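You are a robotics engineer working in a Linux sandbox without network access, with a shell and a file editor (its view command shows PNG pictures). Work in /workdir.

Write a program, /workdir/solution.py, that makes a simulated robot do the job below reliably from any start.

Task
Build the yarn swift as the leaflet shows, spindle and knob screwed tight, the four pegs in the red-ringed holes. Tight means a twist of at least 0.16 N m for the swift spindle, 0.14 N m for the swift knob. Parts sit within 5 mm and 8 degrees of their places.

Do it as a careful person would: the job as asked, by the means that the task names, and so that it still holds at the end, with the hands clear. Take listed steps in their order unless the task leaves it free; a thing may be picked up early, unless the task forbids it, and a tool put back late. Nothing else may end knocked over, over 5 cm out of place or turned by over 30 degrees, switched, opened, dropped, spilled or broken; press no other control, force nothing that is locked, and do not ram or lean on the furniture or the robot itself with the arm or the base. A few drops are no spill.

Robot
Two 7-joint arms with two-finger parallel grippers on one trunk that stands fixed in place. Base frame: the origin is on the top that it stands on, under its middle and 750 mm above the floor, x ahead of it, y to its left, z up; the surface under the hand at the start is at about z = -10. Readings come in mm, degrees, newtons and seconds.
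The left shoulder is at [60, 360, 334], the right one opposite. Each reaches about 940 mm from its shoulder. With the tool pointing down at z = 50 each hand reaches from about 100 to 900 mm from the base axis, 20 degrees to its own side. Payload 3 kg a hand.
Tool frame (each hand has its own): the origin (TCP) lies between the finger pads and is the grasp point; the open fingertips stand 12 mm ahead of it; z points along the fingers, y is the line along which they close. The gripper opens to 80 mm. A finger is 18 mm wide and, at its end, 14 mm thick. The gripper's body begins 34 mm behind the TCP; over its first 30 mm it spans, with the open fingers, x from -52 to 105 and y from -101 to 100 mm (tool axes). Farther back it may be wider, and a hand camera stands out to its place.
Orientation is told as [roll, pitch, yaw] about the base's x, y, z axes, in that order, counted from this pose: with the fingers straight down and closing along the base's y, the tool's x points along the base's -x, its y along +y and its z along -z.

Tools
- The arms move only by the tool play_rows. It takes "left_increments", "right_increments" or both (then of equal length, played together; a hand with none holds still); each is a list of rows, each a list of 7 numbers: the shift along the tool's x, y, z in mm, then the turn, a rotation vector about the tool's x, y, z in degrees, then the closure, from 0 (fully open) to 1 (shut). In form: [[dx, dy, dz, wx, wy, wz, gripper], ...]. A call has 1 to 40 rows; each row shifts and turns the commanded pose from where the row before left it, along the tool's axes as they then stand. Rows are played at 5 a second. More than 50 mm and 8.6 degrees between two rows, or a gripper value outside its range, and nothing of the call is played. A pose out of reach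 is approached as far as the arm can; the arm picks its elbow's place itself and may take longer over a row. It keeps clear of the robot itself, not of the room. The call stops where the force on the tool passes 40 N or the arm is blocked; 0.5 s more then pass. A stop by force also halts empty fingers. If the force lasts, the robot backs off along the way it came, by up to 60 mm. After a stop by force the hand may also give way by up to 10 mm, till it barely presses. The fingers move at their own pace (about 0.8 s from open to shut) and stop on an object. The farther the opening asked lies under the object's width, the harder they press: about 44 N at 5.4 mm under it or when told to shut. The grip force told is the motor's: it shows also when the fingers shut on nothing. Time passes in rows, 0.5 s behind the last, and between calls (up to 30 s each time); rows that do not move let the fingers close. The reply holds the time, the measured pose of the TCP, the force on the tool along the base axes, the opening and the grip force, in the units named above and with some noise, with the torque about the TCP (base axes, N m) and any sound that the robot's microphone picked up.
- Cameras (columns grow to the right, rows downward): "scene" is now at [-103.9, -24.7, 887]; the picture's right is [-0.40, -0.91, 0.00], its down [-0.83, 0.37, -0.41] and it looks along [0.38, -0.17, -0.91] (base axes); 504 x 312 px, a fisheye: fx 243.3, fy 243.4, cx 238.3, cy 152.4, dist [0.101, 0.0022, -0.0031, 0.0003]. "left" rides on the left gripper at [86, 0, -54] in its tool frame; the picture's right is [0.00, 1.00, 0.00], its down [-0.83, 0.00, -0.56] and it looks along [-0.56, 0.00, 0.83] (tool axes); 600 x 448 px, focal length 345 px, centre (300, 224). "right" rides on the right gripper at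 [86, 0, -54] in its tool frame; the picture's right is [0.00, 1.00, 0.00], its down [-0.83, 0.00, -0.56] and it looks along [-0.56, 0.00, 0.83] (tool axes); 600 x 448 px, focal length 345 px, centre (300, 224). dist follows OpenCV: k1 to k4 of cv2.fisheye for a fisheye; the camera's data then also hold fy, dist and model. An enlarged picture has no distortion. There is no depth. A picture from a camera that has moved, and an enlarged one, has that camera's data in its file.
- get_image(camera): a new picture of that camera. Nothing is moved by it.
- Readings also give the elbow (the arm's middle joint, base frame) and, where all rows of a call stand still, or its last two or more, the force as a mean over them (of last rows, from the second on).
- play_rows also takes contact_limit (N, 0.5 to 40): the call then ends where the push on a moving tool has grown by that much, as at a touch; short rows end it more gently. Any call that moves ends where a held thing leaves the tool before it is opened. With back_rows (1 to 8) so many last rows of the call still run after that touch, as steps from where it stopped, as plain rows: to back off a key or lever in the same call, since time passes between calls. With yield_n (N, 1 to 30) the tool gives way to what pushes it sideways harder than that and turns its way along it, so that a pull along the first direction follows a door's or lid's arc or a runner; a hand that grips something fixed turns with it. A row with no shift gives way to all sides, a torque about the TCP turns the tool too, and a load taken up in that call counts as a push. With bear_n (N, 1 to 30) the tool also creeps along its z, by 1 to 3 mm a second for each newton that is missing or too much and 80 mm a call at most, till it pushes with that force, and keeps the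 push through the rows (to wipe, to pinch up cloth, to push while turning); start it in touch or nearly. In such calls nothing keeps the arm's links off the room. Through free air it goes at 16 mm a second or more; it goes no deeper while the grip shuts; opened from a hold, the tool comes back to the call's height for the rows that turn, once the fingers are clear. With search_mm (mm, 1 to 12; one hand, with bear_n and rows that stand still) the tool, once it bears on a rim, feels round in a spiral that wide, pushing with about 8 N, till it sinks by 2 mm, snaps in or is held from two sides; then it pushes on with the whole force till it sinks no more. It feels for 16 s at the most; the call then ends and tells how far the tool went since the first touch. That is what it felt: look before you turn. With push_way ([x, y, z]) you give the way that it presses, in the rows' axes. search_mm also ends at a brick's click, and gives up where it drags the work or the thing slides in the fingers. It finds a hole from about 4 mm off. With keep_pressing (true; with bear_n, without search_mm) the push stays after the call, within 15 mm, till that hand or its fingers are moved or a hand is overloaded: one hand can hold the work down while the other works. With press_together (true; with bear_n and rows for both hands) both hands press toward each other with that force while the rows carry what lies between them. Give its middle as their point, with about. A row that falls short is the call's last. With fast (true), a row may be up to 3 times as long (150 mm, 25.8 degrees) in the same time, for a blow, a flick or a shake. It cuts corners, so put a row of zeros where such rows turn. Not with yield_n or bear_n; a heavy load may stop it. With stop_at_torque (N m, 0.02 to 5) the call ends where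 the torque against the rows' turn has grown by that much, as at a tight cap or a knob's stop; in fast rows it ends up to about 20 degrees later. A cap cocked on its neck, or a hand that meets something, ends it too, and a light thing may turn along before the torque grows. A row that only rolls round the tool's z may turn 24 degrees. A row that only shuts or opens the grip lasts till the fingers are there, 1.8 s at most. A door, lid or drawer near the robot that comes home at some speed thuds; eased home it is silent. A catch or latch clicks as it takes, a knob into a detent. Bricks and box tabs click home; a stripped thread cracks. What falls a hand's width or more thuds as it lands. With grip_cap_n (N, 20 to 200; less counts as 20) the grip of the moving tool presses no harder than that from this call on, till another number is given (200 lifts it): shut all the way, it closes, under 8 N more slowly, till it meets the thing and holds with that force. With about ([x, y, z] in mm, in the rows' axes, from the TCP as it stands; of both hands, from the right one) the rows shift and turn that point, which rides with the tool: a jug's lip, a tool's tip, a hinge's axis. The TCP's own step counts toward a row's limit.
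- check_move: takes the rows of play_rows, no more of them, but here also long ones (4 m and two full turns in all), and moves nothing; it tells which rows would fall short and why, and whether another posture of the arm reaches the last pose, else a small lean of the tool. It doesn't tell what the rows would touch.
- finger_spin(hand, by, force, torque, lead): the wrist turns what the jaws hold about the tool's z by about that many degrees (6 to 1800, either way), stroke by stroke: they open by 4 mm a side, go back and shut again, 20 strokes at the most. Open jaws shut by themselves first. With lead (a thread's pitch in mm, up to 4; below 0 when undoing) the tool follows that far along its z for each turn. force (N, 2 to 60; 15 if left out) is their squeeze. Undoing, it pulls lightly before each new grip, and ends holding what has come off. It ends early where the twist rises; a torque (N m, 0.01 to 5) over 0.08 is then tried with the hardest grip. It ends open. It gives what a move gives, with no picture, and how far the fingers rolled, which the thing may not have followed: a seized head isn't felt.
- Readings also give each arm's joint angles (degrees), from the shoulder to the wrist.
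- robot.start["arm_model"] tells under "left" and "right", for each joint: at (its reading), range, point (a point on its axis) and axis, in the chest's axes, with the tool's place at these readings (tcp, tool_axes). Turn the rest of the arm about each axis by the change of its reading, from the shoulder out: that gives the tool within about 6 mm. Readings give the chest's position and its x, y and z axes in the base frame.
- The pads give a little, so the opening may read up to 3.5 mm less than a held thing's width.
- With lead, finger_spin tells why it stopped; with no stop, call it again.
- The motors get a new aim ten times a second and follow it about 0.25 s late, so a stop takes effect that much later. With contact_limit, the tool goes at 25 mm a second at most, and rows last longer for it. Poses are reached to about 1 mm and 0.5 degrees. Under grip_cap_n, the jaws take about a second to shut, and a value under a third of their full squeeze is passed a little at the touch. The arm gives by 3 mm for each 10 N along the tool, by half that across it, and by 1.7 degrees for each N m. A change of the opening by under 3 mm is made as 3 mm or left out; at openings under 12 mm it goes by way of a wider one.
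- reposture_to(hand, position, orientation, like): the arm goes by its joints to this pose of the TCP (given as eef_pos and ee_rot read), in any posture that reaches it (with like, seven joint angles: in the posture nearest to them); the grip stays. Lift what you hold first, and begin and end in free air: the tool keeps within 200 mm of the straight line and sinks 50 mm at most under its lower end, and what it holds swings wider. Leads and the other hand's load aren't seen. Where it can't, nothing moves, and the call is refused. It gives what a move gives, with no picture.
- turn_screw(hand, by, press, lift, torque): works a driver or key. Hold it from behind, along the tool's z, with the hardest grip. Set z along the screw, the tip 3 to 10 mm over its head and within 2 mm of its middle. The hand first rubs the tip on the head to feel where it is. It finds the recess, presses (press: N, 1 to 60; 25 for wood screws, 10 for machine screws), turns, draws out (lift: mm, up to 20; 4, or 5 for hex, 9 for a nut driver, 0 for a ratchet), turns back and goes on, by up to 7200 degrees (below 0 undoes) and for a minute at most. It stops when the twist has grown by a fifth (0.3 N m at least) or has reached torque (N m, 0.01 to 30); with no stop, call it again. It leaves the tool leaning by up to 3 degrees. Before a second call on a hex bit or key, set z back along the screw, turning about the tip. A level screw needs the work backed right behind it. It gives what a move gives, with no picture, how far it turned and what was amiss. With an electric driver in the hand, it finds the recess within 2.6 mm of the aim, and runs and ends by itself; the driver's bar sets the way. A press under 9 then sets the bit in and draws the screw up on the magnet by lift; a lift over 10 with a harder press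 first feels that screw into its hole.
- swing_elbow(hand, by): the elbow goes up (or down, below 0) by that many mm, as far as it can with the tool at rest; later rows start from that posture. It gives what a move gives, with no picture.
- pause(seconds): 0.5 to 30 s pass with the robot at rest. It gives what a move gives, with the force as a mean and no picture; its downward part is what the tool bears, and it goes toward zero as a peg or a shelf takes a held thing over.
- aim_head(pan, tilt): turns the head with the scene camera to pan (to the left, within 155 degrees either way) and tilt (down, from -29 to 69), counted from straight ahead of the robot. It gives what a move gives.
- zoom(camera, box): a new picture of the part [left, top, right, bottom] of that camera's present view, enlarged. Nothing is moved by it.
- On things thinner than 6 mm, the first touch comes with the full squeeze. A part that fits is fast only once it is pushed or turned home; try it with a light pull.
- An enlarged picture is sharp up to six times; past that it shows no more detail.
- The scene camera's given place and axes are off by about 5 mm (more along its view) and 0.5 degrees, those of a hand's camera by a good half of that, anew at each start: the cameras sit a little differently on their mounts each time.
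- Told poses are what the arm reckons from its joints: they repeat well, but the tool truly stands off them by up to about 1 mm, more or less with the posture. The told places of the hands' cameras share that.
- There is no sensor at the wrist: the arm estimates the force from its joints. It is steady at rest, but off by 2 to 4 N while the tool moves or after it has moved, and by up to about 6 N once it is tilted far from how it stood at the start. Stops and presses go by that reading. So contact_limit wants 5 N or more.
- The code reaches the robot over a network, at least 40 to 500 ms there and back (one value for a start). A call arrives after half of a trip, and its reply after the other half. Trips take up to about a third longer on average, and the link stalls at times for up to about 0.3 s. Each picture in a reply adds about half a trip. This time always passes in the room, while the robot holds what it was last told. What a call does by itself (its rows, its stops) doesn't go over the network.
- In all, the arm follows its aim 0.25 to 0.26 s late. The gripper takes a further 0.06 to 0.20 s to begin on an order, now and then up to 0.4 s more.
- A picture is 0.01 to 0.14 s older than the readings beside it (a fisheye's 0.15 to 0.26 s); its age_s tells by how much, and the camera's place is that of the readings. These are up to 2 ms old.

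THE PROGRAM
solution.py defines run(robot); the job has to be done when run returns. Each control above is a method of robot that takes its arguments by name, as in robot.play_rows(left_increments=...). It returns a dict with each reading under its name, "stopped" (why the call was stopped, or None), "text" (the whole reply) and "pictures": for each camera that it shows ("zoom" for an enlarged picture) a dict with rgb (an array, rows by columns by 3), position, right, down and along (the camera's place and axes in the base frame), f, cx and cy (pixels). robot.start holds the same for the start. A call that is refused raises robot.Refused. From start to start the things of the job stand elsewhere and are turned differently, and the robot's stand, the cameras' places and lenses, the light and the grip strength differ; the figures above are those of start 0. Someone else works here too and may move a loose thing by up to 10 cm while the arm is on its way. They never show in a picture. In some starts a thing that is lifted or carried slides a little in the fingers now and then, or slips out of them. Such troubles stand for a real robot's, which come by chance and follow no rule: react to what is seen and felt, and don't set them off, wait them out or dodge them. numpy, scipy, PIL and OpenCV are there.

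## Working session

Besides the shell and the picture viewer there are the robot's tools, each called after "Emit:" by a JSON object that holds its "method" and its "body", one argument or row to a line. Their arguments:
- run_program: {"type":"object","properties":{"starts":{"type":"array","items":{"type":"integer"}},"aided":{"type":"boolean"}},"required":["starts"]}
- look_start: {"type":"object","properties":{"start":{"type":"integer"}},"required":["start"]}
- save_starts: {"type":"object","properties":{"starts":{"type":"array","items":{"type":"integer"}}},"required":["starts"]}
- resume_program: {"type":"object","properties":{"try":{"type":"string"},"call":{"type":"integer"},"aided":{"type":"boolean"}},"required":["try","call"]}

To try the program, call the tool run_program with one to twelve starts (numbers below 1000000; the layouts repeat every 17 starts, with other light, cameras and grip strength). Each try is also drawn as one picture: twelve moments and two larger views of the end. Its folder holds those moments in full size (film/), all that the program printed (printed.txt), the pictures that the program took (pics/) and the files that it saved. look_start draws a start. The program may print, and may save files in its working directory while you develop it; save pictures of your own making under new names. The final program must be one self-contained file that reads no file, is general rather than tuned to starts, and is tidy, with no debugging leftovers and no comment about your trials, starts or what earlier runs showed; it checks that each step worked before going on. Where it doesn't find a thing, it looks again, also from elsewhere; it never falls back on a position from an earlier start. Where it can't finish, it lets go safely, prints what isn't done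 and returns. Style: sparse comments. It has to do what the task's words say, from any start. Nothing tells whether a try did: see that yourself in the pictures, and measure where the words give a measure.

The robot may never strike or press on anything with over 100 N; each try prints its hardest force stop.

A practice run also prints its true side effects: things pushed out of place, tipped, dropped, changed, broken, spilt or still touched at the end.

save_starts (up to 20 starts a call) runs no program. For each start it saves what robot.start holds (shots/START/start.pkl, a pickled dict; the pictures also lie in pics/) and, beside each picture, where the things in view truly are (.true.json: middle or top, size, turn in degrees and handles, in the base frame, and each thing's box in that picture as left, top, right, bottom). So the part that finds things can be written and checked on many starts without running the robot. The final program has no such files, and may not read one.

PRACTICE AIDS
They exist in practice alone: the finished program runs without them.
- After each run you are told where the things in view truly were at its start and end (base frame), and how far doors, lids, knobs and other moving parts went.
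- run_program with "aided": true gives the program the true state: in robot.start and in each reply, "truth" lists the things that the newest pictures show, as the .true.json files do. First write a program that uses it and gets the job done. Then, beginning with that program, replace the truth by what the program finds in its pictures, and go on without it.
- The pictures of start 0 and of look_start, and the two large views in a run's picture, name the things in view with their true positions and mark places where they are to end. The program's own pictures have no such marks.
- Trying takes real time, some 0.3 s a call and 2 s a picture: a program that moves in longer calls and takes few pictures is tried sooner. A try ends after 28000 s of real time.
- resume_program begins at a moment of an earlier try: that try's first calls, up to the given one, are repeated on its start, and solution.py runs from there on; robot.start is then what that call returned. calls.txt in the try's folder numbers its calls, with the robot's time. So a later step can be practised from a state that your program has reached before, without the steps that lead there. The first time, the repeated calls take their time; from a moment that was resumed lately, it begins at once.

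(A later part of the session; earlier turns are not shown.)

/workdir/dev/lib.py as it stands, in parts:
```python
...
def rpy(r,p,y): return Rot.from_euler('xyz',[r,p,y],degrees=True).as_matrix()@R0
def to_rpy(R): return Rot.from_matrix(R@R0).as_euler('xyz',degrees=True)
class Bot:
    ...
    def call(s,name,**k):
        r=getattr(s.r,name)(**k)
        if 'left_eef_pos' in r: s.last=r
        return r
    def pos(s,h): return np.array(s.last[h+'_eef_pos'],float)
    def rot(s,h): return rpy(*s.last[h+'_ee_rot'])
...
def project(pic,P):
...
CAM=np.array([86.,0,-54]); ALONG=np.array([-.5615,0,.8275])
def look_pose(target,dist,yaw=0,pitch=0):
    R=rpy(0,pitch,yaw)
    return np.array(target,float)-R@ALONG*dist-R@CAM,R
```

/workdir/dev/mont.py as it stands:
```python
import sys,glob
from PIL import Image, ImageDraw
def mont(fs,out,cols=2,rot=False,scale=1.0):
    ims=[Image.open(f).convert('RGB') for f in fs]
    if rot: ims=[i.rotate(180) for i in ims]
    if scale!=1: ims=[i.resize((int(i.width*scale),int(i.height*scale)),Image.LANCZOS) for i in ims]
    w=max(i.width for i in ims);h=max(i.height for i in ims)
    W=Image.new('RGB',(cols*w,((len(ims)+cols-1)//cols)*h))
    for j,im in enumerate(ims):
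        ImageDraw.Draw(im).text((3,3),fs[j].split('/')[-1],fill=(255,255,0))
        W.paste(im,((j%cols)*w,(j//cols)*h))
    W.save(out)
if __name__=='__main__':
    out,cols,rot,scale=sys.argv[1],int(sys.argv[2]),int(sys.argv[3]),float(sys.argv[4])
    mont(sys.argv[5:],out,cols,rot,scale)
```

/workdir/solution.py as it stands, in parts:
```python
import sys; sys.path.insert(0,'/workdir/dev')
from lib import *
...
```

Emit:
{"method": "save_starts", "body": {
  "starts": [17,34,51,28,45,62]
}}

```text
shots/17: start.pkl, pics/000_scene.true.json, pics/000_right.true.json, pics/000_left.true.json
shots/34: start.pkl, pics/000_scene.true.json, pics/000_right.true.json, pics/000_left.true.json
shots/51: start.pkl, pics/000_scene.true.json, pics/000_right.true.json, pics/000_left.true.json
shots/28: start.pkl, pics/000_scene.true.json, pics/000_right.true.json, pics/000_left.true.json
shots/45: start.pkl, pics/000_scene.true.json, pics/000_right.true.json, pics/000_left.true.json
shots/62: start.pkl, pics/000_scene.true.json, pics/000_right.true.json, pics/000_left.true.json
```

```bash
cd /workdir; d=$(ls -d runs/*|tail -1); cat $d/printed.txt | head -70; z=($d/pics/*.png); python3 dev/mont.py /tmp/m0.png 2 1 1 ${z[@]:3}; python3 -c "
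import json,pickle
for i in [0,17,34,51,11,28,45,62]:
    d=json.load(open(f'shots/{i}/pics/000_scene.true.json'))
    s=pickle.load(open(f'shots/{i}/start.pkl','rb'))
    print('---',i,s['left_eef_pos'],s['right_eef_pos'],s['head pan, tilt'],s['pictures']['left']['f'],s['pictures']['right']['f'],s['pictures']['scene']['f'])
    for t in d['things']:
        if 'foot' in t['name'] or 'spindle' in t['name']: print('  ',t['name'],t['centre'],t['size'],t['yaw'],t['tilt'],t['foot_top_z'])
"
```

```text
move left [309.6 278.1 187.7] -> [309.3 278.  186.6] [0.1, -0.5, 70.1] None F [-0.9, -0.2, -0.2] gap 80.0
[-29.3, -65.9, 64.0, 173.8, 61.2, 68.5, 47.1]
CHECK [295.6, 414.1, 187.7] {'stopped': None, 'text': "left hand would fall short: row 1 (row 1: the arm would meet the robot's body; short by 111.0 mm and 0.0 degrees; no clear posture reaches the last pose from here; it does with the tool turned by [-5.0, -14.0, 0.0] degrees about the base axes)", 'left hand would fall short': "row 1 (row 1: the arm would meet the robot's body; short by 111.0 mm and 0.0 degrees; no clear posture reaches the last pose from here; it does with the tool turned by [-5.0, -14.0, 0.0] degrees about the base axes)", 'pictures': {}}
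move left [295.6 414.1 187.7] -> [307.1 302.8 187.2] [0.1, -0.2, 69.9] None F [-0.2, -1.2, 0.5] gap 80.0
time: 4.0
left_eef_pos: [307.1, 302.8, 187.2]
left_ee_rot: [0.1, -0.2, 69.9]
left_wrist_force: [-0.2, -1.2, 0.5]
left_torque: [0.28, -0.25, -0.16]
left_finger_gap: 80.0
left_gripper_force: 0.0
left_joint angles: [-41.0, -85.8, 71.8, 173.7, 71.3, 87.7, 34.9]
left_elbow: [-125.0, 95.0, 383.0]
left hand out of reach, approached as far as the arm can: row 1 (row 1: the arm would meet the robot's body; short by 9.0 mm and 0.0 degrees)
right_eef_pos: [535.6, 19.1, 346.7]
right_ee_rot: [0.0, 0.0, 0.0]
right_wrist_force: [-0.2, -0.1, -0.5]
right_torque: [0.09, 0.0, -0.05]
right_finger_gap: 80.0
right_gripper_force: 0.0
right_joint angles: [33.7, 9.8, 5.2, 103.7, -1.0, 66.5, 39.2]
right_elbow: [168.0, -278.8, 631.1]
left joints allow a turn about the tool's z of: [240.0, 0.0]
chest position: [0.1, 0.0, 333.9]
chest axes: [[1.0, 0.0, 0.0], [0.0, 1.0, 0.0], [0.0, 0.0, 1.0]]
head pan, tilt: [5.4, 68.8]
CHECK [395.6, 414.1, 187.7] {'stopped': None, 'text': "left hand would fall short: row 1 (row 1: the arm would meet the robot's body; short by 130.0 mm and 0.0 degrees; another posture of the arm reaches the last pose)", 'left hand would fall short': "row 1 (row 1: the arm would meet the robot's body; short by 130.0 mm and 0.0 degrees; another posture of the arm reaches the last pose)", 'pictures': {}}
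CHECK [1395.6, 414.1, 187.7] {'stopped': None, 'text': "left hand would fall short: row 1 (row 1: the arm would meet the robot's body; short by 1083.0 mm and 0.0 degrees; no clear posture reaches the last pose from here)", 'left hand would fall short': "row 1 (row 1: the arm would meet the robot's body; short by 1083.0 mm and 0.0 degrees; no clear posture reaches the last pose from here)", 'pictures': {}}
move left [380 330 300] -> [316.5 307.1 200.8] [0.1, 0.3, 61.3] None F [-1.0, -1.5, -0.6] gap 80.0
move right [380 -80 300] -> [379.6 -79.9 300.1] [0.1, -0.1, 0.0] None F [0.0, -0.4, -0.2] gap 80.0
time: 11.4
left_eef_pos: [379.9, 250.0, 330.4]
left_ee_rot: [-0.1, -45.1, -89.8]
left_wrist_force: [-1.8, -1.8, -0.2]
left_torque: [0.03, -0.37, 0.02]
left_finger_gap: 80.0
left_gripper_force: 0.0
left_joint angles: [3.7, -38.5, -5.5, 160.1, 46.1, 67.1, -112.6]
left_elbow: [-71.1, 377.0, 633.0]
right_eef_pos: [380.2, -79.7, 300.0]
right_ee_rot: [0.0, 0.0, 0.0]
right_wrist_force: [0.2, 0.1, -0.3]
right_torque: [0.17, 0.09, 0.03]
right_finger_gap: 80.0
right_gripper_force: 0.0
right_joint angles: [34.3, -19.1, 6.7, 143.9, 2.7, 55.0, 39.1]
right_elbow: [33.0, -367.1, 658.8]
chest position: [0.1, 0.0, 333.9]
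chest axes: [[1.0, 0.0, 0.0], [0.0, 1.0, 0.0], [0.0, 0.0, 1.0]]
head pan, tilt: [5.4, 68.8]
move right [380 -80 300] -> [380.3 -79.8 299.7] [0.0, 0.1, 90.4] None F [-0.2, -0.7, -0.8] gap 80.0
move right [380 -80 300] -> [380.2 -79.7 300.5] [0.0, 0.0, 89.7] None F [0.0, -0.8, 0.9] gap 0.0
time: 16.6
left_eef_pos: [379.8, 250.0, 330.5]
left_ee_rot: [-0.1, -45.0, -89.7]
left_wrist_force: [-1.8, -1.9, -0.1]
left_torque: [0.05, -0.37, 0.02]
left_finger_gap: 80.0
left_gripper_force: 0.0
left_joint angles: [3.7, -38.5, -5.5, 160.1, 46.1, 67.1, -112.5]
left_elbow: [-71.9, 376.0, 632.1]
right_eef_pos: [380.2, -79.7, 300.5]
right_ee_rot: [0.0, 0.0, 89.7]
right_wrist_force: [0.0, -0.8, 0.9]
right_torque: [0.31, 0.17, -0.02]
right_finger_gap: 0.0
right_gripper_force: 27.0
right_joint angles: [45.5, -19.0, -4.2, 143.8, -1.7, 55.2, -47.2]
right_elbow: [47.0, -382.1, 660.1]
right joints allow a turn about the tool's z of: [210.0, -200.0]
--- 0 [484.8, -19.3, 277.0] [337.9, -407.6, 293.6] [-23.8, 65.7] 344.6 344.6 243.3
   limestone swift foot [281.0, -1.0, 27.0] [180.0, 180.0, 74.0] 4.0 0 [-10.0, 64.0]
   swift spindle [38.0, -211.0, 9.0] [38.0, 38.0, 133.0] 63.0 90 [-10.0, 28.0]
--- 17 [582.8, 25.6, 327.4] [495.1, -466.2, 351.7] [-9.4, 51.7] 344.6 344.6 243.3
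   limestone swift foot [281.0, -1.0, 27.0] [180.0, 180.0, 74.0] 4.0 0 [-10.0, 64.0]
   swift spindle [38.0, -211.0, 9.0] [38.0, 38.0, 133.0] 63.0 90 [-10.0, 28.0]
--- 34 [668.6, 8.6, 250.3] [411.8, -421.8, 317.6] [18.3, 65.1] 344.6 344.6 243.3
   limestone swift foot [281.0, -1.0, 27.0] [180.0, 180.0, 74.0] 4.0 0 [-10.0, 64.0]
   swift spindle [38.0, -211.0, 9.0] [38.0, 38.0, 133.0] 63.0 90 [-10.0, 28.0]
--- 51 [634.3, 32.3, 300.0] [436.6, -476.9, 272.3] [-25.7, 68.8] 344.6 344.6 243.3
   limestone swift foot [281.0, -1.0, 27.0] [180.0, 180.0, 74.0] 4.0 0 [-10.0, 64.0]
   swift spindle [38.0, -211.0, 9.0] [38.0, 38.0, 133.0] 63.0 90 [-10.0, 28.0]
--- 11 [503.9, 440.3, 269.2] [535.5, 19.1, 346.7] [5.4, 68.8] 344.6 344.6 243.3
   limestone swift foot [168.0, 168.0, 33.0] [171.0, 171.0, 70.0] 80.0 0 [-2.0, 68.0]
   swift spindle [428.0, 103.0, 16.0] [36.0, 36.0, 126.0] -100.0 90 [-2.0, 34.0]
--- 28 [478.9, 470.8, 274.0] [579.1, -30.8, 311.7] [-4.4, 54.3] 344.6 344.6 243.3
   limestone swift foot [168.0, 168.0, 33.0] [171.0, 171.0, 70.0] 80.0 0 [-2.0, 68.0]
   swift spindle [427.0, 103.0, 16.0] [36.0, 36.0, 126.0] -100.0 90 [-2.0, 34.0]
--- 45 [421.4, 538.6, 362.0] [550.4, 53.9, 263.4] [-15.1, 68.8] 344.6 344.6 243.3
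   limestone swift foot [168.0, 168.0, 33.0] [171.0, 171.0, 70.0] 80.0 0 [-2.0, 68.0]
   swift spindle [427.0, 103.0, 16.0] [36.0, 36.0, 126.0] -100.0 90 [-2.0, 34.0]
--- 62 [450.9, 498.3, 307.6] [604.5, -50.6, 257.3] [44.5, 66.9] 344.6 344.6 243.3
   limestone swift foot [168.0, 168.0, 33.0] [171.0, 171.0, 70.0] 80.0 0 [-2.0, 68.0]
   swift spindle [427.0, 103.0, 16.0] [36.0, 36.0, 126.0] -100.0 90 [-2.0, 34.0]
```

View /tmp/m0.png

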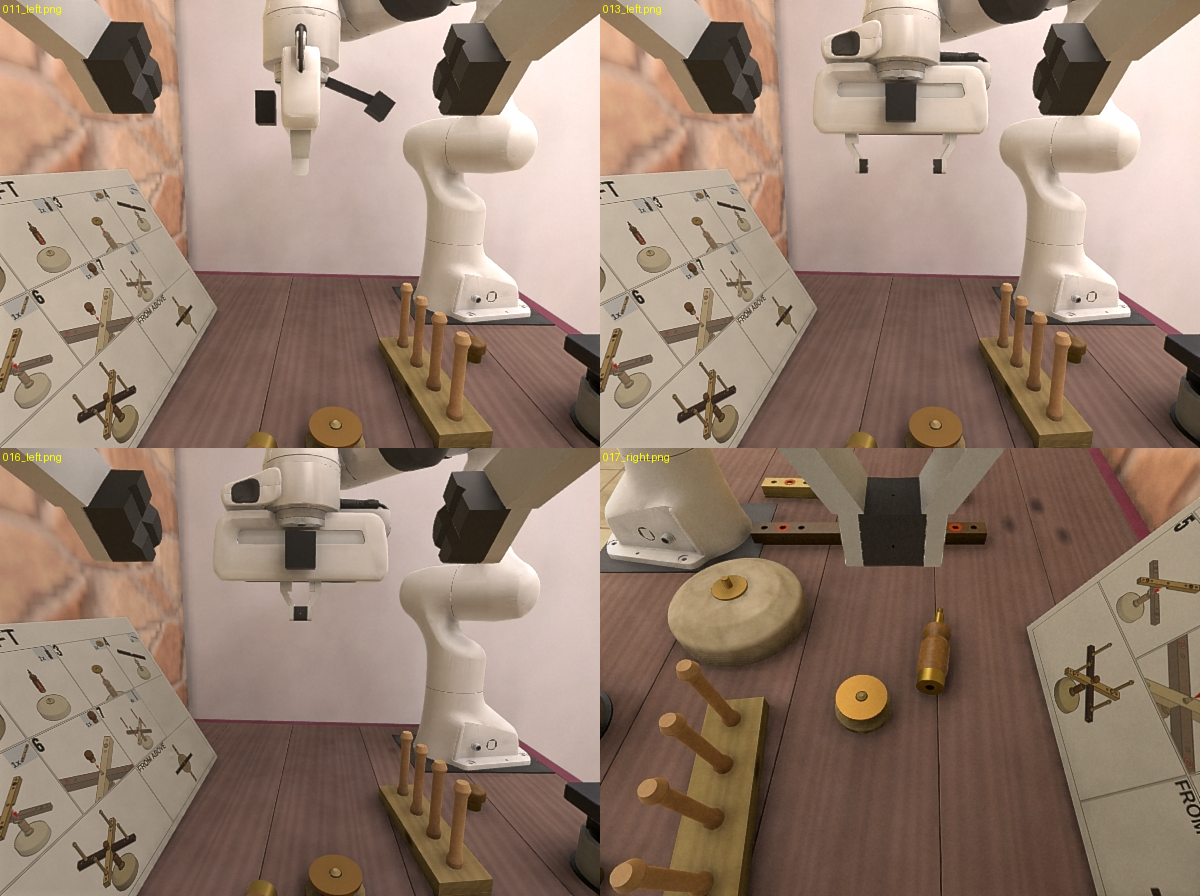

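```bash
cd /workdir; cat > dev/topview.py <<'EOF'
import sys; sys.path.insert(0,'/workdir/dev')
from lib import *
import pickle,json
from PIL import Image
tiles=[]
for i in [0,1,2,3,6,7,11,14,12]:
    s=pickle.load(open(f'shots/{i}/start.pkl','rb'))
    d=json.load(open(f'shots/{i}/pics/000_scene.true.json'))
    z=d['things'][0]['foot_top_z'][0]
    xs=np.arange(1000,-400,-4.);ys=np.arange(1000,-1000,-4.)
    P=np.stack(np.broadcast_arrays(xs[:,None],ys[None,:],z),-1)
    uv=project(s['pictures']['scene'],P).astype(np.float32)
    im=cv2.remap(s['pictures']['scene']['rgb'],uv[...,0],uv[...,1],cv2.INTER_CUBIC)
    for x in range(-200,1000,200): cv2.line(im,(0,(1000-x)//4),(8,(1000-x)//4),(255,255,0) if x else (255,0,0),1)
    for x in range(-200,1000,200):
        for y in range(-800,1000,200): cv2.circle(im,((1000-y)//4,(1000-x)//4),1,(0,255,255) if x and y else (255,0,0),-1)
    cv2.putText(im,str(i),(10,20),0,.6,(0,0,255),2)
    tiles.append(im)
Image.fromarray(np.vstack([np.hstack(tiles[k*3:k*3+3]) for k in range(3)])).save('/tmp/m0.png')
EOF
python3 dev/topview.py
```

```text
(no output)
```

View /tmp/m0.png

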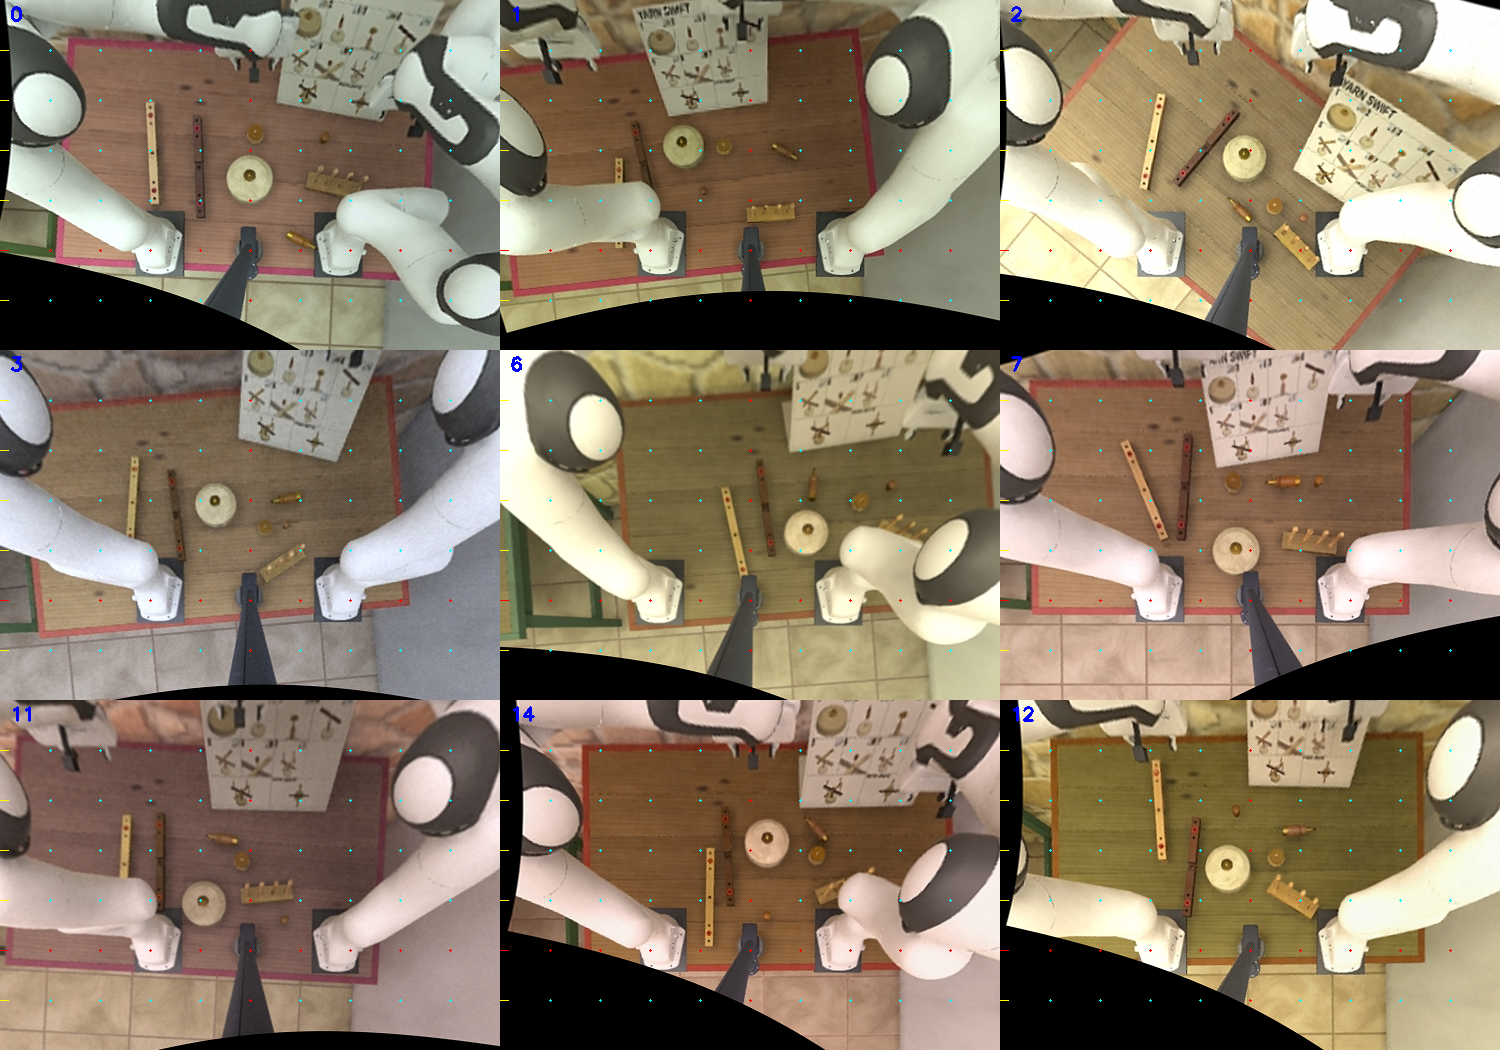

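```bash
cd /workdir; cat > dev/kin.py <<'EOF'
import numpy as np
from scipy.spatial.transform import Rotation as Rot
SIDE={'left':1,'right':-1}
LO=np.array([-164,-99,-164,6,-164,-33,-209.]);HI=np.array([164,99,164,174,164,179,119.])
def shoulder(h): return np.array([60.,360.*SIDE[h],334.])
def turn(v,axis,deg):
    a=np.radians(deg)[...,None]
    return v*np.cos(a)+np.cross(axis,v)*np.sin(a)+axis*(axis*v).sum(-1,keepdims=True)*(1-np.cos(a))
def mirror(h): return np.array([-1,1,-1,1,-1,1,-1.]) if h=='left' else np.ones(7)
def fk(h,q):
    q=np.atleast_2d(q)*mirror(h); n=len(q)
    Z=np.tile([0,0,1.],(n,1)); a2=turn(np.tile([0,1.,0],(n,1)),Z,q[:,0])
    u=turn(Z,a2,q[:,1]); a4=turn(a2,u,q[:,2]); f=turn(u,a4,q[:,3]); a6=turn(a4,f,q[:,4]); z=turn(f,a6,q[:,5])
    y=turn(a6,z,q[:,6]); x=np.cross(y,z)
    S=shoulder(h)+0*Z; E=S+316*u+82.5*np.cross(a4,u); W=E+384*f-82.5*np.cross(a4,f); K=W-88*np.cross(a6,z)
    return dict(S=S,E=E,W=W,K=K,p=K+207*z,R=np.stack([x,y,z],-1),a2=a2,u=u,a4=a4,f=f,a6=a6)
def signed(a,b,axis): return np.degrees(np.arctan2((np.cross(a,b)*axis).sum(-1),(a*b).sum(-1)))
def ik(h,p,R,step=1.0):
    m7=mirror(h)[6]
    q7=np.arange(LO[6],HI[6],step)*m7; q7=np.tile(q7,2); sg=np.repeat([1,-1],len(q7)//2)
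    x,y,z=R.T; c,s=np.cos(np.radians(q7))[:,None],np.sin(np.radians(q7))[:,None]
    x6=c*x-s*y; a6=s*x+c*y
    V=p-207*z+88*x6-shoulder(h)
    A,B=316*384-82.5**2,700*82.5
    with np.errstate(invalid='ignore'):
        q4=np.arctan2(B,A)+np.arccos(((V*V).sum(1)-316**2-384**2-2*82.5**2)/2/np.hypot(A,B))
        c4,s4=np.cos(q4)[:,None],np.sin(q4)[:,None]
        vf=316*c4+82.5*s4+384; vz=V@z; vx=-(V*x6).sum(1)
        q6=np.arctan2(vx,vz)+sg*np.arccos(vf[:,0]/np.hypot(vx,vz))
    f=np.cos(q6)[:,None]*z-np.sin(q6)[:,None]*x6
    m=(V-vf*f)/(82.5*c4-316*s4-82.5); a4=np.cross(f,m); u=c4*f-s4*m
    out=[]
    for b in (1,-1):
        q1=np.arctan2(b*u[:,1],b*u[:,0]); a2=np.stack([-np.sin(q1),np.cos(q1),0*q1],1)
        out.append(np.stack([np.degrees(q1),b*np.degrees(np.arccos(np.clip(u[:,2],-1,1))),signed(a2,a4,u),np.degrees(q4),signed(a4,a6,f),(np.degrees(q6)+90)%360-90,q7],1))
    q=np.vstack(out)*mirror(h)
    return q[((q>LO)&(q<HI)).all(1)]
if __name__=='__main__':
    import pickle,time
    from lib import rpy
    for i in range(0,17,2):
        s=pickle.load(open(f'/workdir/shots/{i}/start.pkl','rb'))
        for h in SIDE:
            q=np.array(s['arm_model'][h]['at']); k=fk(h,q)
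            t=time.time(); Q=ik(h,k['p'][0],k['R'][0]); t=time.time()-t
            kk=fk(h,Q)
            print(i,h,np.round(k['p'][0]-s[h+'_eef_pos'],1),np.round(k['E'][0]-s[h+'_elbow'],1),np.abs(k['R'][0]-rpy(*s[h+'_ee_rot'])).max().round(4),len(Q),np.abs(kk['p']-k['p']).max().round(6),np.abs(Q-q).max(1).min().round(1),round(t*1e3,1))
EOF
cd dev; python3 kin.py; cd ..; cat > solution.py <<'EOF'
import sys; sys.path.insert(0,'/workdir/dev')
from lib import *
from kin import *
def short(r): 
    return ' | '.join(l for l in r['text'].split('\n') if not l.startswith(('left_','right_','chest','head')))
def run(robot):
    b=Bot(robot)
    def go(h,p,R,sw=0):
        Q=ik(h,np.array(p,float),R); q0=np.array(b.last[h+'_joint angles'])
        c=np.abs(Q[:,2])+np.abs(Q[:,4]-sw)+.1*np.abs(Q-q0).sum(1)
        q=Q[c.argmin()]
        t=b.last['time']
        try: r=b.call('reposture_to',hand=h,position=[float(v) for v in p],orientation=[float(v) for v in to_rpy(R)],like=[float(v) for v in q])
        except robot.Refused as e: print('refused',p,e); return
        print(h,p,'dt',round(r['time']-t,1),'dq',np.abs(q-q0).max().round(),'want',q.round(1),'got',r[h+'_joint angles'],r[h+'_eef_pos'],r[h+'_ee_rot'],short(r))
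    go('left',[400,400,330],rpy(0,0,0))
    go('left',[400,400,330],rpy(0,0,0),30)
    go('left',[400,400,330],rpy(0,0,0),-30)
    go('left',[400,400,330],rpy(0,0,170))
    go('left',[400,400,330],rpy(0,0,-100))
    go('right',[350,-400,330],rpy(0,0,0))
    go('left',[330,250,330],rpy(0,-45,-135))
    b.call('get_image',camera='left')
    go('left',[400,400,330],rpy(0,0,0))
    go('right',[300,-250,330],rpy(0,-45,135))
    b.call('get_image',camera='right')
    go('right',[100,-200,450],rpy(0,-40,100))
    b.call('get_image',camera='right')
    go('right',[300,-250,500],rpy(0,-70,135))
    b.call('get_image',camera='right')
EOF
```

```text
0 left [0.1 0.2 0. ] [-0.1 -0.3 -0.1] 0.0009 172 0.0 1.2 1.2
0 right [-0.   0.1 -0.1] [-0.2 -0.4 -0.4] 0.0006 197 0.0 0.1 0.8
2 left [ 0.1  0.4 -0.1] [-0.7  0.4  0.4] 0.0007 190 0.0 8.6 0.9
2 right [0.2 0.2 0.1] [0.2 0.1 0.4] 0.0005 205 0.0 1.3 0.7
4 left [-0.1  0.1 -0.1] [-0.2 -0.4  0.1] 0.0007 214 0.0 1.0 0.8
4 right [0.2 0.3 0. ] [-0.1 -0.5 -0.4] 0.0006 184 0.0 3.3 0.9
6 left [ 0.  -0.1  0.1] [ 0.5  0.3 -0.1] 0.0003 135 0.0 1.0 0.7
6 right [0.1 0.  0.2] [-0.6 -0.1  0.4] 0.0009 205 0.0 0.9 0.6
8 left [-0.1 -0.2  0.1] [ 0.3 -0.4 -0.3] 0.0007 157 0.0 1.2 0.8
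8 right [0.1 0.1 0. ] [0.2 0.4 0.1] 0.0004 204 0.0 1.4 0.6
10 left [ 0.3 -0.1 -0. ] [-0.1  0.7 -0.1] 0.0003 193 0.0 0.4 0.7
10 right [-0.1 -0.2 -0.1] [-0.   0.   0.2] 0.0003 110 0.0 0.9 0.6
12 left [-0.1 -0.1  0.2] [ 0.5 -0.2 -0.4] 0.0007 205 0.0 2.0 0.7
12 right [0.1 0.3 0. ] [-0.1  0.4 -0.1] 0.0005 191 0.0 1.5 0.6
14 left [-0.1  0.1  0.1] [0.2 0.3 0. ] 0.0007 177 0.0 0.0 0.6
14 right [ 0.  -0.1 -0. ] [ 0.2 -0.1 -0.5] 0.0005 200 0.0 0.3 0.6
16 left [0.  0.2 0. ] [-0.5 -0.4  0.5] 0.0002 193 0.0 6.2 0.7
16 right [ 0.3 -0.1 -0.1] [-0.   0.5 -0.2] 0.0007 201 0.0 3.3 0.6
```

Emit:
{"method": "run_program", "body": {
  "starts": [12]
}}

```text
start 12: the program crashed; ended at 23 s after 11 calls; force stops 0; side effects: none; picture: runs/007_start12/film.png
truly, at the start (base frame, mm): limestone swift foot middle [311.0, 92.0, 28.0], turned -90.0 degrees; brass washer middle [360.0, -97.0, 18.0], turned -81.0 degrees; dark swift arm middle [322.0, 238.0, 3.0], turned -6.0 degrees; pale swift arm middle [544.0, 365.0, 3.0], turned 4.0 degrees; skein peg middle [239.0, -98.0, 56.0], turned -122.0 degrees; skein peg middle [211.0, -141.0, 56.0], turned -122.0 degrees; skein peg middle [184.0, -184.0, 56.0], turned -122.0 degrees; skein peg middle [156.0, -228.0, 56.0], turned -122.0 degrees; swift spindle middle [464.0, -186.0, 10.0], turned 93.0 degrees; swift knob middle [539.0, 61.0, 10.0], turned -107.0 degrees; leaflet middle [740.0, -190.0, 118.0], turned -91.0 degrees; washer block middle [360.0, -97.0, 8.0], turned -81.0 degrees
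truly, at the end (base frame, mm): limestone swift foot middle [311.0, 92.0, 28.0], turned -90.0 degrees; brass washer middle [360.0, -97.0, 18.0], turned -81.0 degrees; dark swift arm middle [322.0, 238.0, 3.0], turned -6.0 degrees; pale swift arm middle [544.0, 365.0, 3.0], turned 4.0 degrees; skein peg middle [239.0, -98.0, 56.0], turned -122.0 degrees; skein peg middle [211.0, -141.0, 56.0], turned -122.0 degrees; skein peg middle [184.0, -184.0, 56.0], turned -122.0 degrees; skein peg middle [156.0, -228.0, 56.0], turned -122.0 degrees; swift spindle middle [464.0, -186.0, 10.0], turned 93.0 degrees; swift knob middle [539.0, 61.0, 10.0], turned -107.0 degrees; peg block middle [197.0, -163.0, 3.0], turned -122.0 degrees; washer block middle [360.0, -97.0, 8.0], turned -81.0 degrees
left [400, 400, 330] dt 1.6 dq 23.0 want [ -7.2 -37.3   0.5 153.9   0.3  63.4  -7. ] got [-7.0, -37.2, 0.1, 153.9, 0.3, 63.5, -7.1] [399.9, 400.4, 330.0] [-0.2, 0.1, -0.2] time: 1.6
left [400, 400, 330] dt 0.7 dq 0.0 want [ -7.2 -37.3   0.5 153.9   0.3  63.4  -7. ] got [-7.0, -37.2, 0.1, 153.9, 0.2, 63.5, -7.1] [399.9, 400.3, 330.0] [-0.1, 0.1, -0.2] time: 2.3
left [400, 400, 330] dt 0.9 dq 2.0 want [ -5.4 -37.3  -1.2 153.9  -0.8  63.4  -6. ] got [-5.5, -37.3, -1.2, 153.9, -0.7, 63.5, -6.4] [399.7, 400.4, 329.9] [-0.2, 0.1, -0.1] time: 3.2
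left [400, 400, 330] dt 5.2 dq 191.0 want [  -7.2  -37.3    0.5  153.9    0.3   63.4 -197. ] got [-4.5, -37.3, -2.1, 153.9, -1.4, 63.5, -195.5] [399.7, 400.0, 330.0] [0.0, -0.1, 170.1] time: 8.4
left [400, 400, 330] dt 2.8 dq 88.0 want [  -7.2  -37.3    0.5  153.9    0.3   63.4 -107. ] got [-7.0, -37.3, 0.2, 153.9, 0.3, 63.4, -107.0] [399.7, 400.3, 329.6] [-0.1, -0.1, -100.1] time: 11.2
right [350, -400, 330] dt 2.2 dq 51.0 want [ -8.1 -48.5   0.2 160.6   0.2  67.9  -8. ] got [-7.9, -48.7, 0.0, 160.8, -0.1, 67.7, -7.9] [349.9, -400.2, 330.0] [-0.1, -0.2, 0.1] time: 13.4
left [330, 250, 330] dt 1.6 dq 35.0 want [   1.2  -27.2   -0.5  148.2   30.3   93.3 -142. ] got [3.0, -27.3, -2.1, 148.4, 29.7, 92.8, -141.4] [329.9, 250.0, 329.6] [-0.1, -44.8, -135.0] time: 15.0
left [400, 400, 330] dt 4.0 dq 134.0 want [ -7.2 -37.3   0.5 153.9   0.3  63.4  -7. ] got [-7.1, -37.1, 0.4, 153.8, 0.3, 63.6, -6.9] [400.2, 400.0, 330.2] [-0.1, 0.2, 0.0] time: 19.0
right [300, -250, 330] dt 3.9 dq 133.0 want [   2.   -33.3   -1.4  153.    30.    94.2 -141. ] got [4.0, -33.6, -3.3, 153.2, 29.5, 93.5, -140.2] [299.6, -249.9, 330.0] [-0.3, -44.9, 135.1] time: 22.9
Traceback (most recent call last):
  File "solution.py", line 27, in run
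    go('right',[100,-200,450],rpy(0,-40,100))
    ~~^^^^^^^^^^^^^^^^^^^^^^^^^^^^^^^^^^^^^^^
  File "solution.py", line 11, in go
    q=Q[c.argmin()]
        ~~~~~~~~^^
ValueError: attempt to get argmin of an empty sequence
```

```bash
cd /workdir; d=$(ls -d runs/*|tail -1); z=($d/pics/*.png); python3 dev/mont.py /tmp/m0.png 2 1 1 ${z[@]:3}
```

```text
(no output)
```

View /tmp/m0.png

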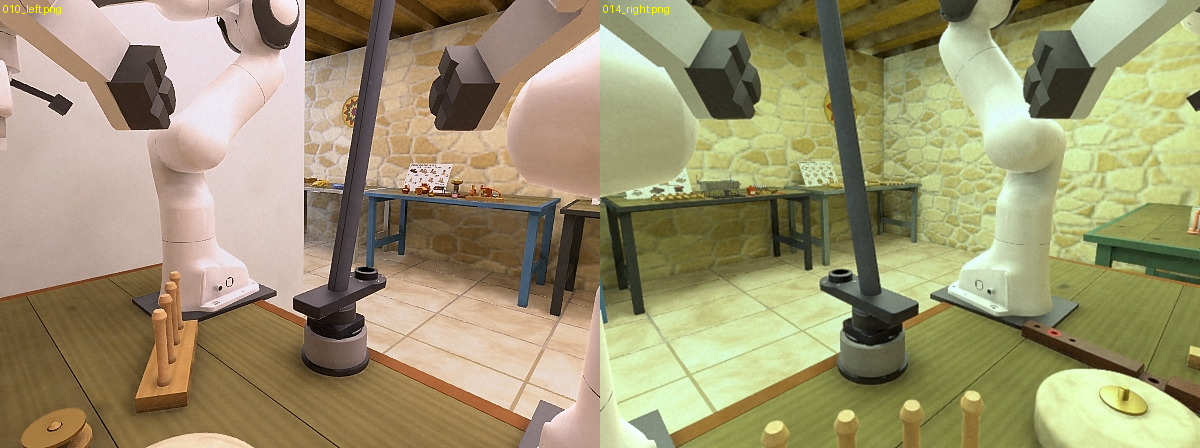

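```bash
cd /workdir; cat >> dev/lib.py <<'EOF'
from kin import *
def short(r):
    return ' | '.join(l for l in r['text'].split('\n') if not l.startswith(('left_','right_','chest','head','time')) and 'joints allow' not in l)
def go(b,h,p,R):
    Q=ik(h,np.array(p,float),R,.5); q0=np.array(b.last[h+'_joint angles'])
    if not len(Q): print('no ik',p); return None
    c=np.abs(Q[:,2])+np.abs(Q[:,4])*.5+.1*np.abs(Q-q0).sum(1)+np.abs(Q[:,0])*.3+5*np.maximum(0,8-np.minimum(Q-LO,HI-Q)).sum(1)
    q=Q[c.argmin()]
    try: r=b.call('reposture_to',hand=h,position=[float(v) for v in p],orientation=[float(v) for v in to_rpy(R)],like=[float(v) for v in q])
    except b.r.Refused as e: print('refused',np.round(p),e); return None
    return r
def zoom_at(b,h,P,half):
    p,R=b.pos(h),b.rot(h)
    pic=dict(position=p+R@CAM,right=R[:,1],down=R@np.array([-.8275,0,-.5615]),along=R@ALONG,f=344.6,cx=300,cy=224)
    u,v=project(pic,P); hh=half*448/600
    u=np.clip(u,half,600-half); v=np.clip(v,hh,448-hh)
    return b.call('zoom',camera=h,box=[int(u-half),int(v-hh),int(u+half),int(v+hh)])
EOF
cat > solution.py <<'EOF'
import sys; sys.path.insert(0,'/workdir/dev')
from lib import *
import json
def run(robot):
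    b=Bot(robot)
    T={t['name']:t for t in robot.start['truth']}
    json.dump(robot.start['truth'],open('truth.json','w'))
    def view(h,P,dist,yaw,pitch,half):
        p,R=look_pose(P,dist,yaw,pitch)
        if go(b,h,p,R): zoom_at(b,h,P,half)
    go(b,'left',[400,520,400],rpy(0,0,0))
    S=T['swift spindle']['centre']
    view('right',S,260,0,34,100)
    view('right',[360,-97,15],300,60,-25,55)
    view('right',[360,-97,15],260,60,34,60)
    view('right',[184,-184,60],380,150,-25,130)
    view('right',[184,-184,105],300,150,-25,60)
    view('right',[184,-184,25],350,150,-15,60)
    view('right',[311,92,45],330,90,-25,110)
    view('right',[311,92,55],300,90,-25,50)
    go(b,'right',[380,-400,400],rpy(0,0,0))
    view('left',[539,61,10],300,-90,-25,50)
    view('left',[322,238,14],400,-96,34,200)
    view('left',[322,238,14],260,-96,34,50)
    view('left',[544,365,14],400,-86,34,200)
    view('left',[544,365,14],260,-86,34,50)
    view('left',[544+145,365+10,14],260,-86,34,80)
EOF
```

```text
(no output)
```

Emit:
{"method": "run_program", "body": {
  "starts": [12],
  "aided": true
}}

```text
start 12: the program ran to its end; ended at 31 s after 29 calls; force stops 0; side effects: none; picture: runs/008_start12/film.png
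truly, at the start (base frame, mm): limestone swift foot middle [311.0, 92.0, 28.0], turned -90.0 degrees; brass washer middle [360.0, -97.0, 18.0], turned -81.0 degrees; dark swift arm middle [322.0, 238.0, 3.0], turned -6.0 degrees; pale swift arm middle [544.0, 365.0, 3.0], turned 4.0 degrees; skein peg middle [239.0, -98.0, 56.0], turned -122.0 degrees; skein peg middle [211.0, -141.0, 56.0], turned -122.0 degrees; skein peg middle [184.0, -184.0, 56.0], turned -122.0 degrees; skein peg middle [156.0, -228.0, 56.0], turned -122.0 degrees; swift spindle middle [464.0, -186.0, 10.0], turned 93.0 degrees; swift knob middle [539.0, 61.0, 10.0], turned -107.0 degrees; leaflet middle [740.0, -190.0, 118.0], turned -91.0 degrees; washer block middle [360.0, -97.0, 8.0], turned -81.0 degrees
truly, at the end (base frame, mm): limestone swift foot middle [311.0, 92.0, 28.0], turned -90.0 degrees; brass washer middle [360.0, -97.0, 18.0], turned -81.0 degrees; dark swift arm middle [322.0, 238.0, 3.0], turned -6.0 degrees; pale swift arm middle [544.0, 365.0, 3.0], turned 4.0 degrees; skein peg middle [239.0, -98.0, 56.0], turned -122.0 degrees; skein peg middle [211.0, -141.0, 56.0], turned -122.0 degrees; skein peg middle [184.0, -184.0, 56.0], turned -122.0 degrees; skein peg middle [156.0, -228.0, 56.0], turned -122.0 degrees; swift spindle middle [464.0, -186.0, 10.0], turned 93.0 degrees; swift knob middle [539.0, 61.0, 10.0], turned -107.0 degrees
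refused [ 282. -233.  156.] it found no way there; nothing moved
```

```bash
cd /workdir; d=$(ls -d runs/*|tail -1); z=($d/pics/*zoom.png); python3 dev/mont.py /tmp/m0.png 3 1 1 ${z[@]:0:9};  python3 dev/mont.py /tmp/m1.png 3 1 1 ${z[@]:9}
```

```text
(no output)
```

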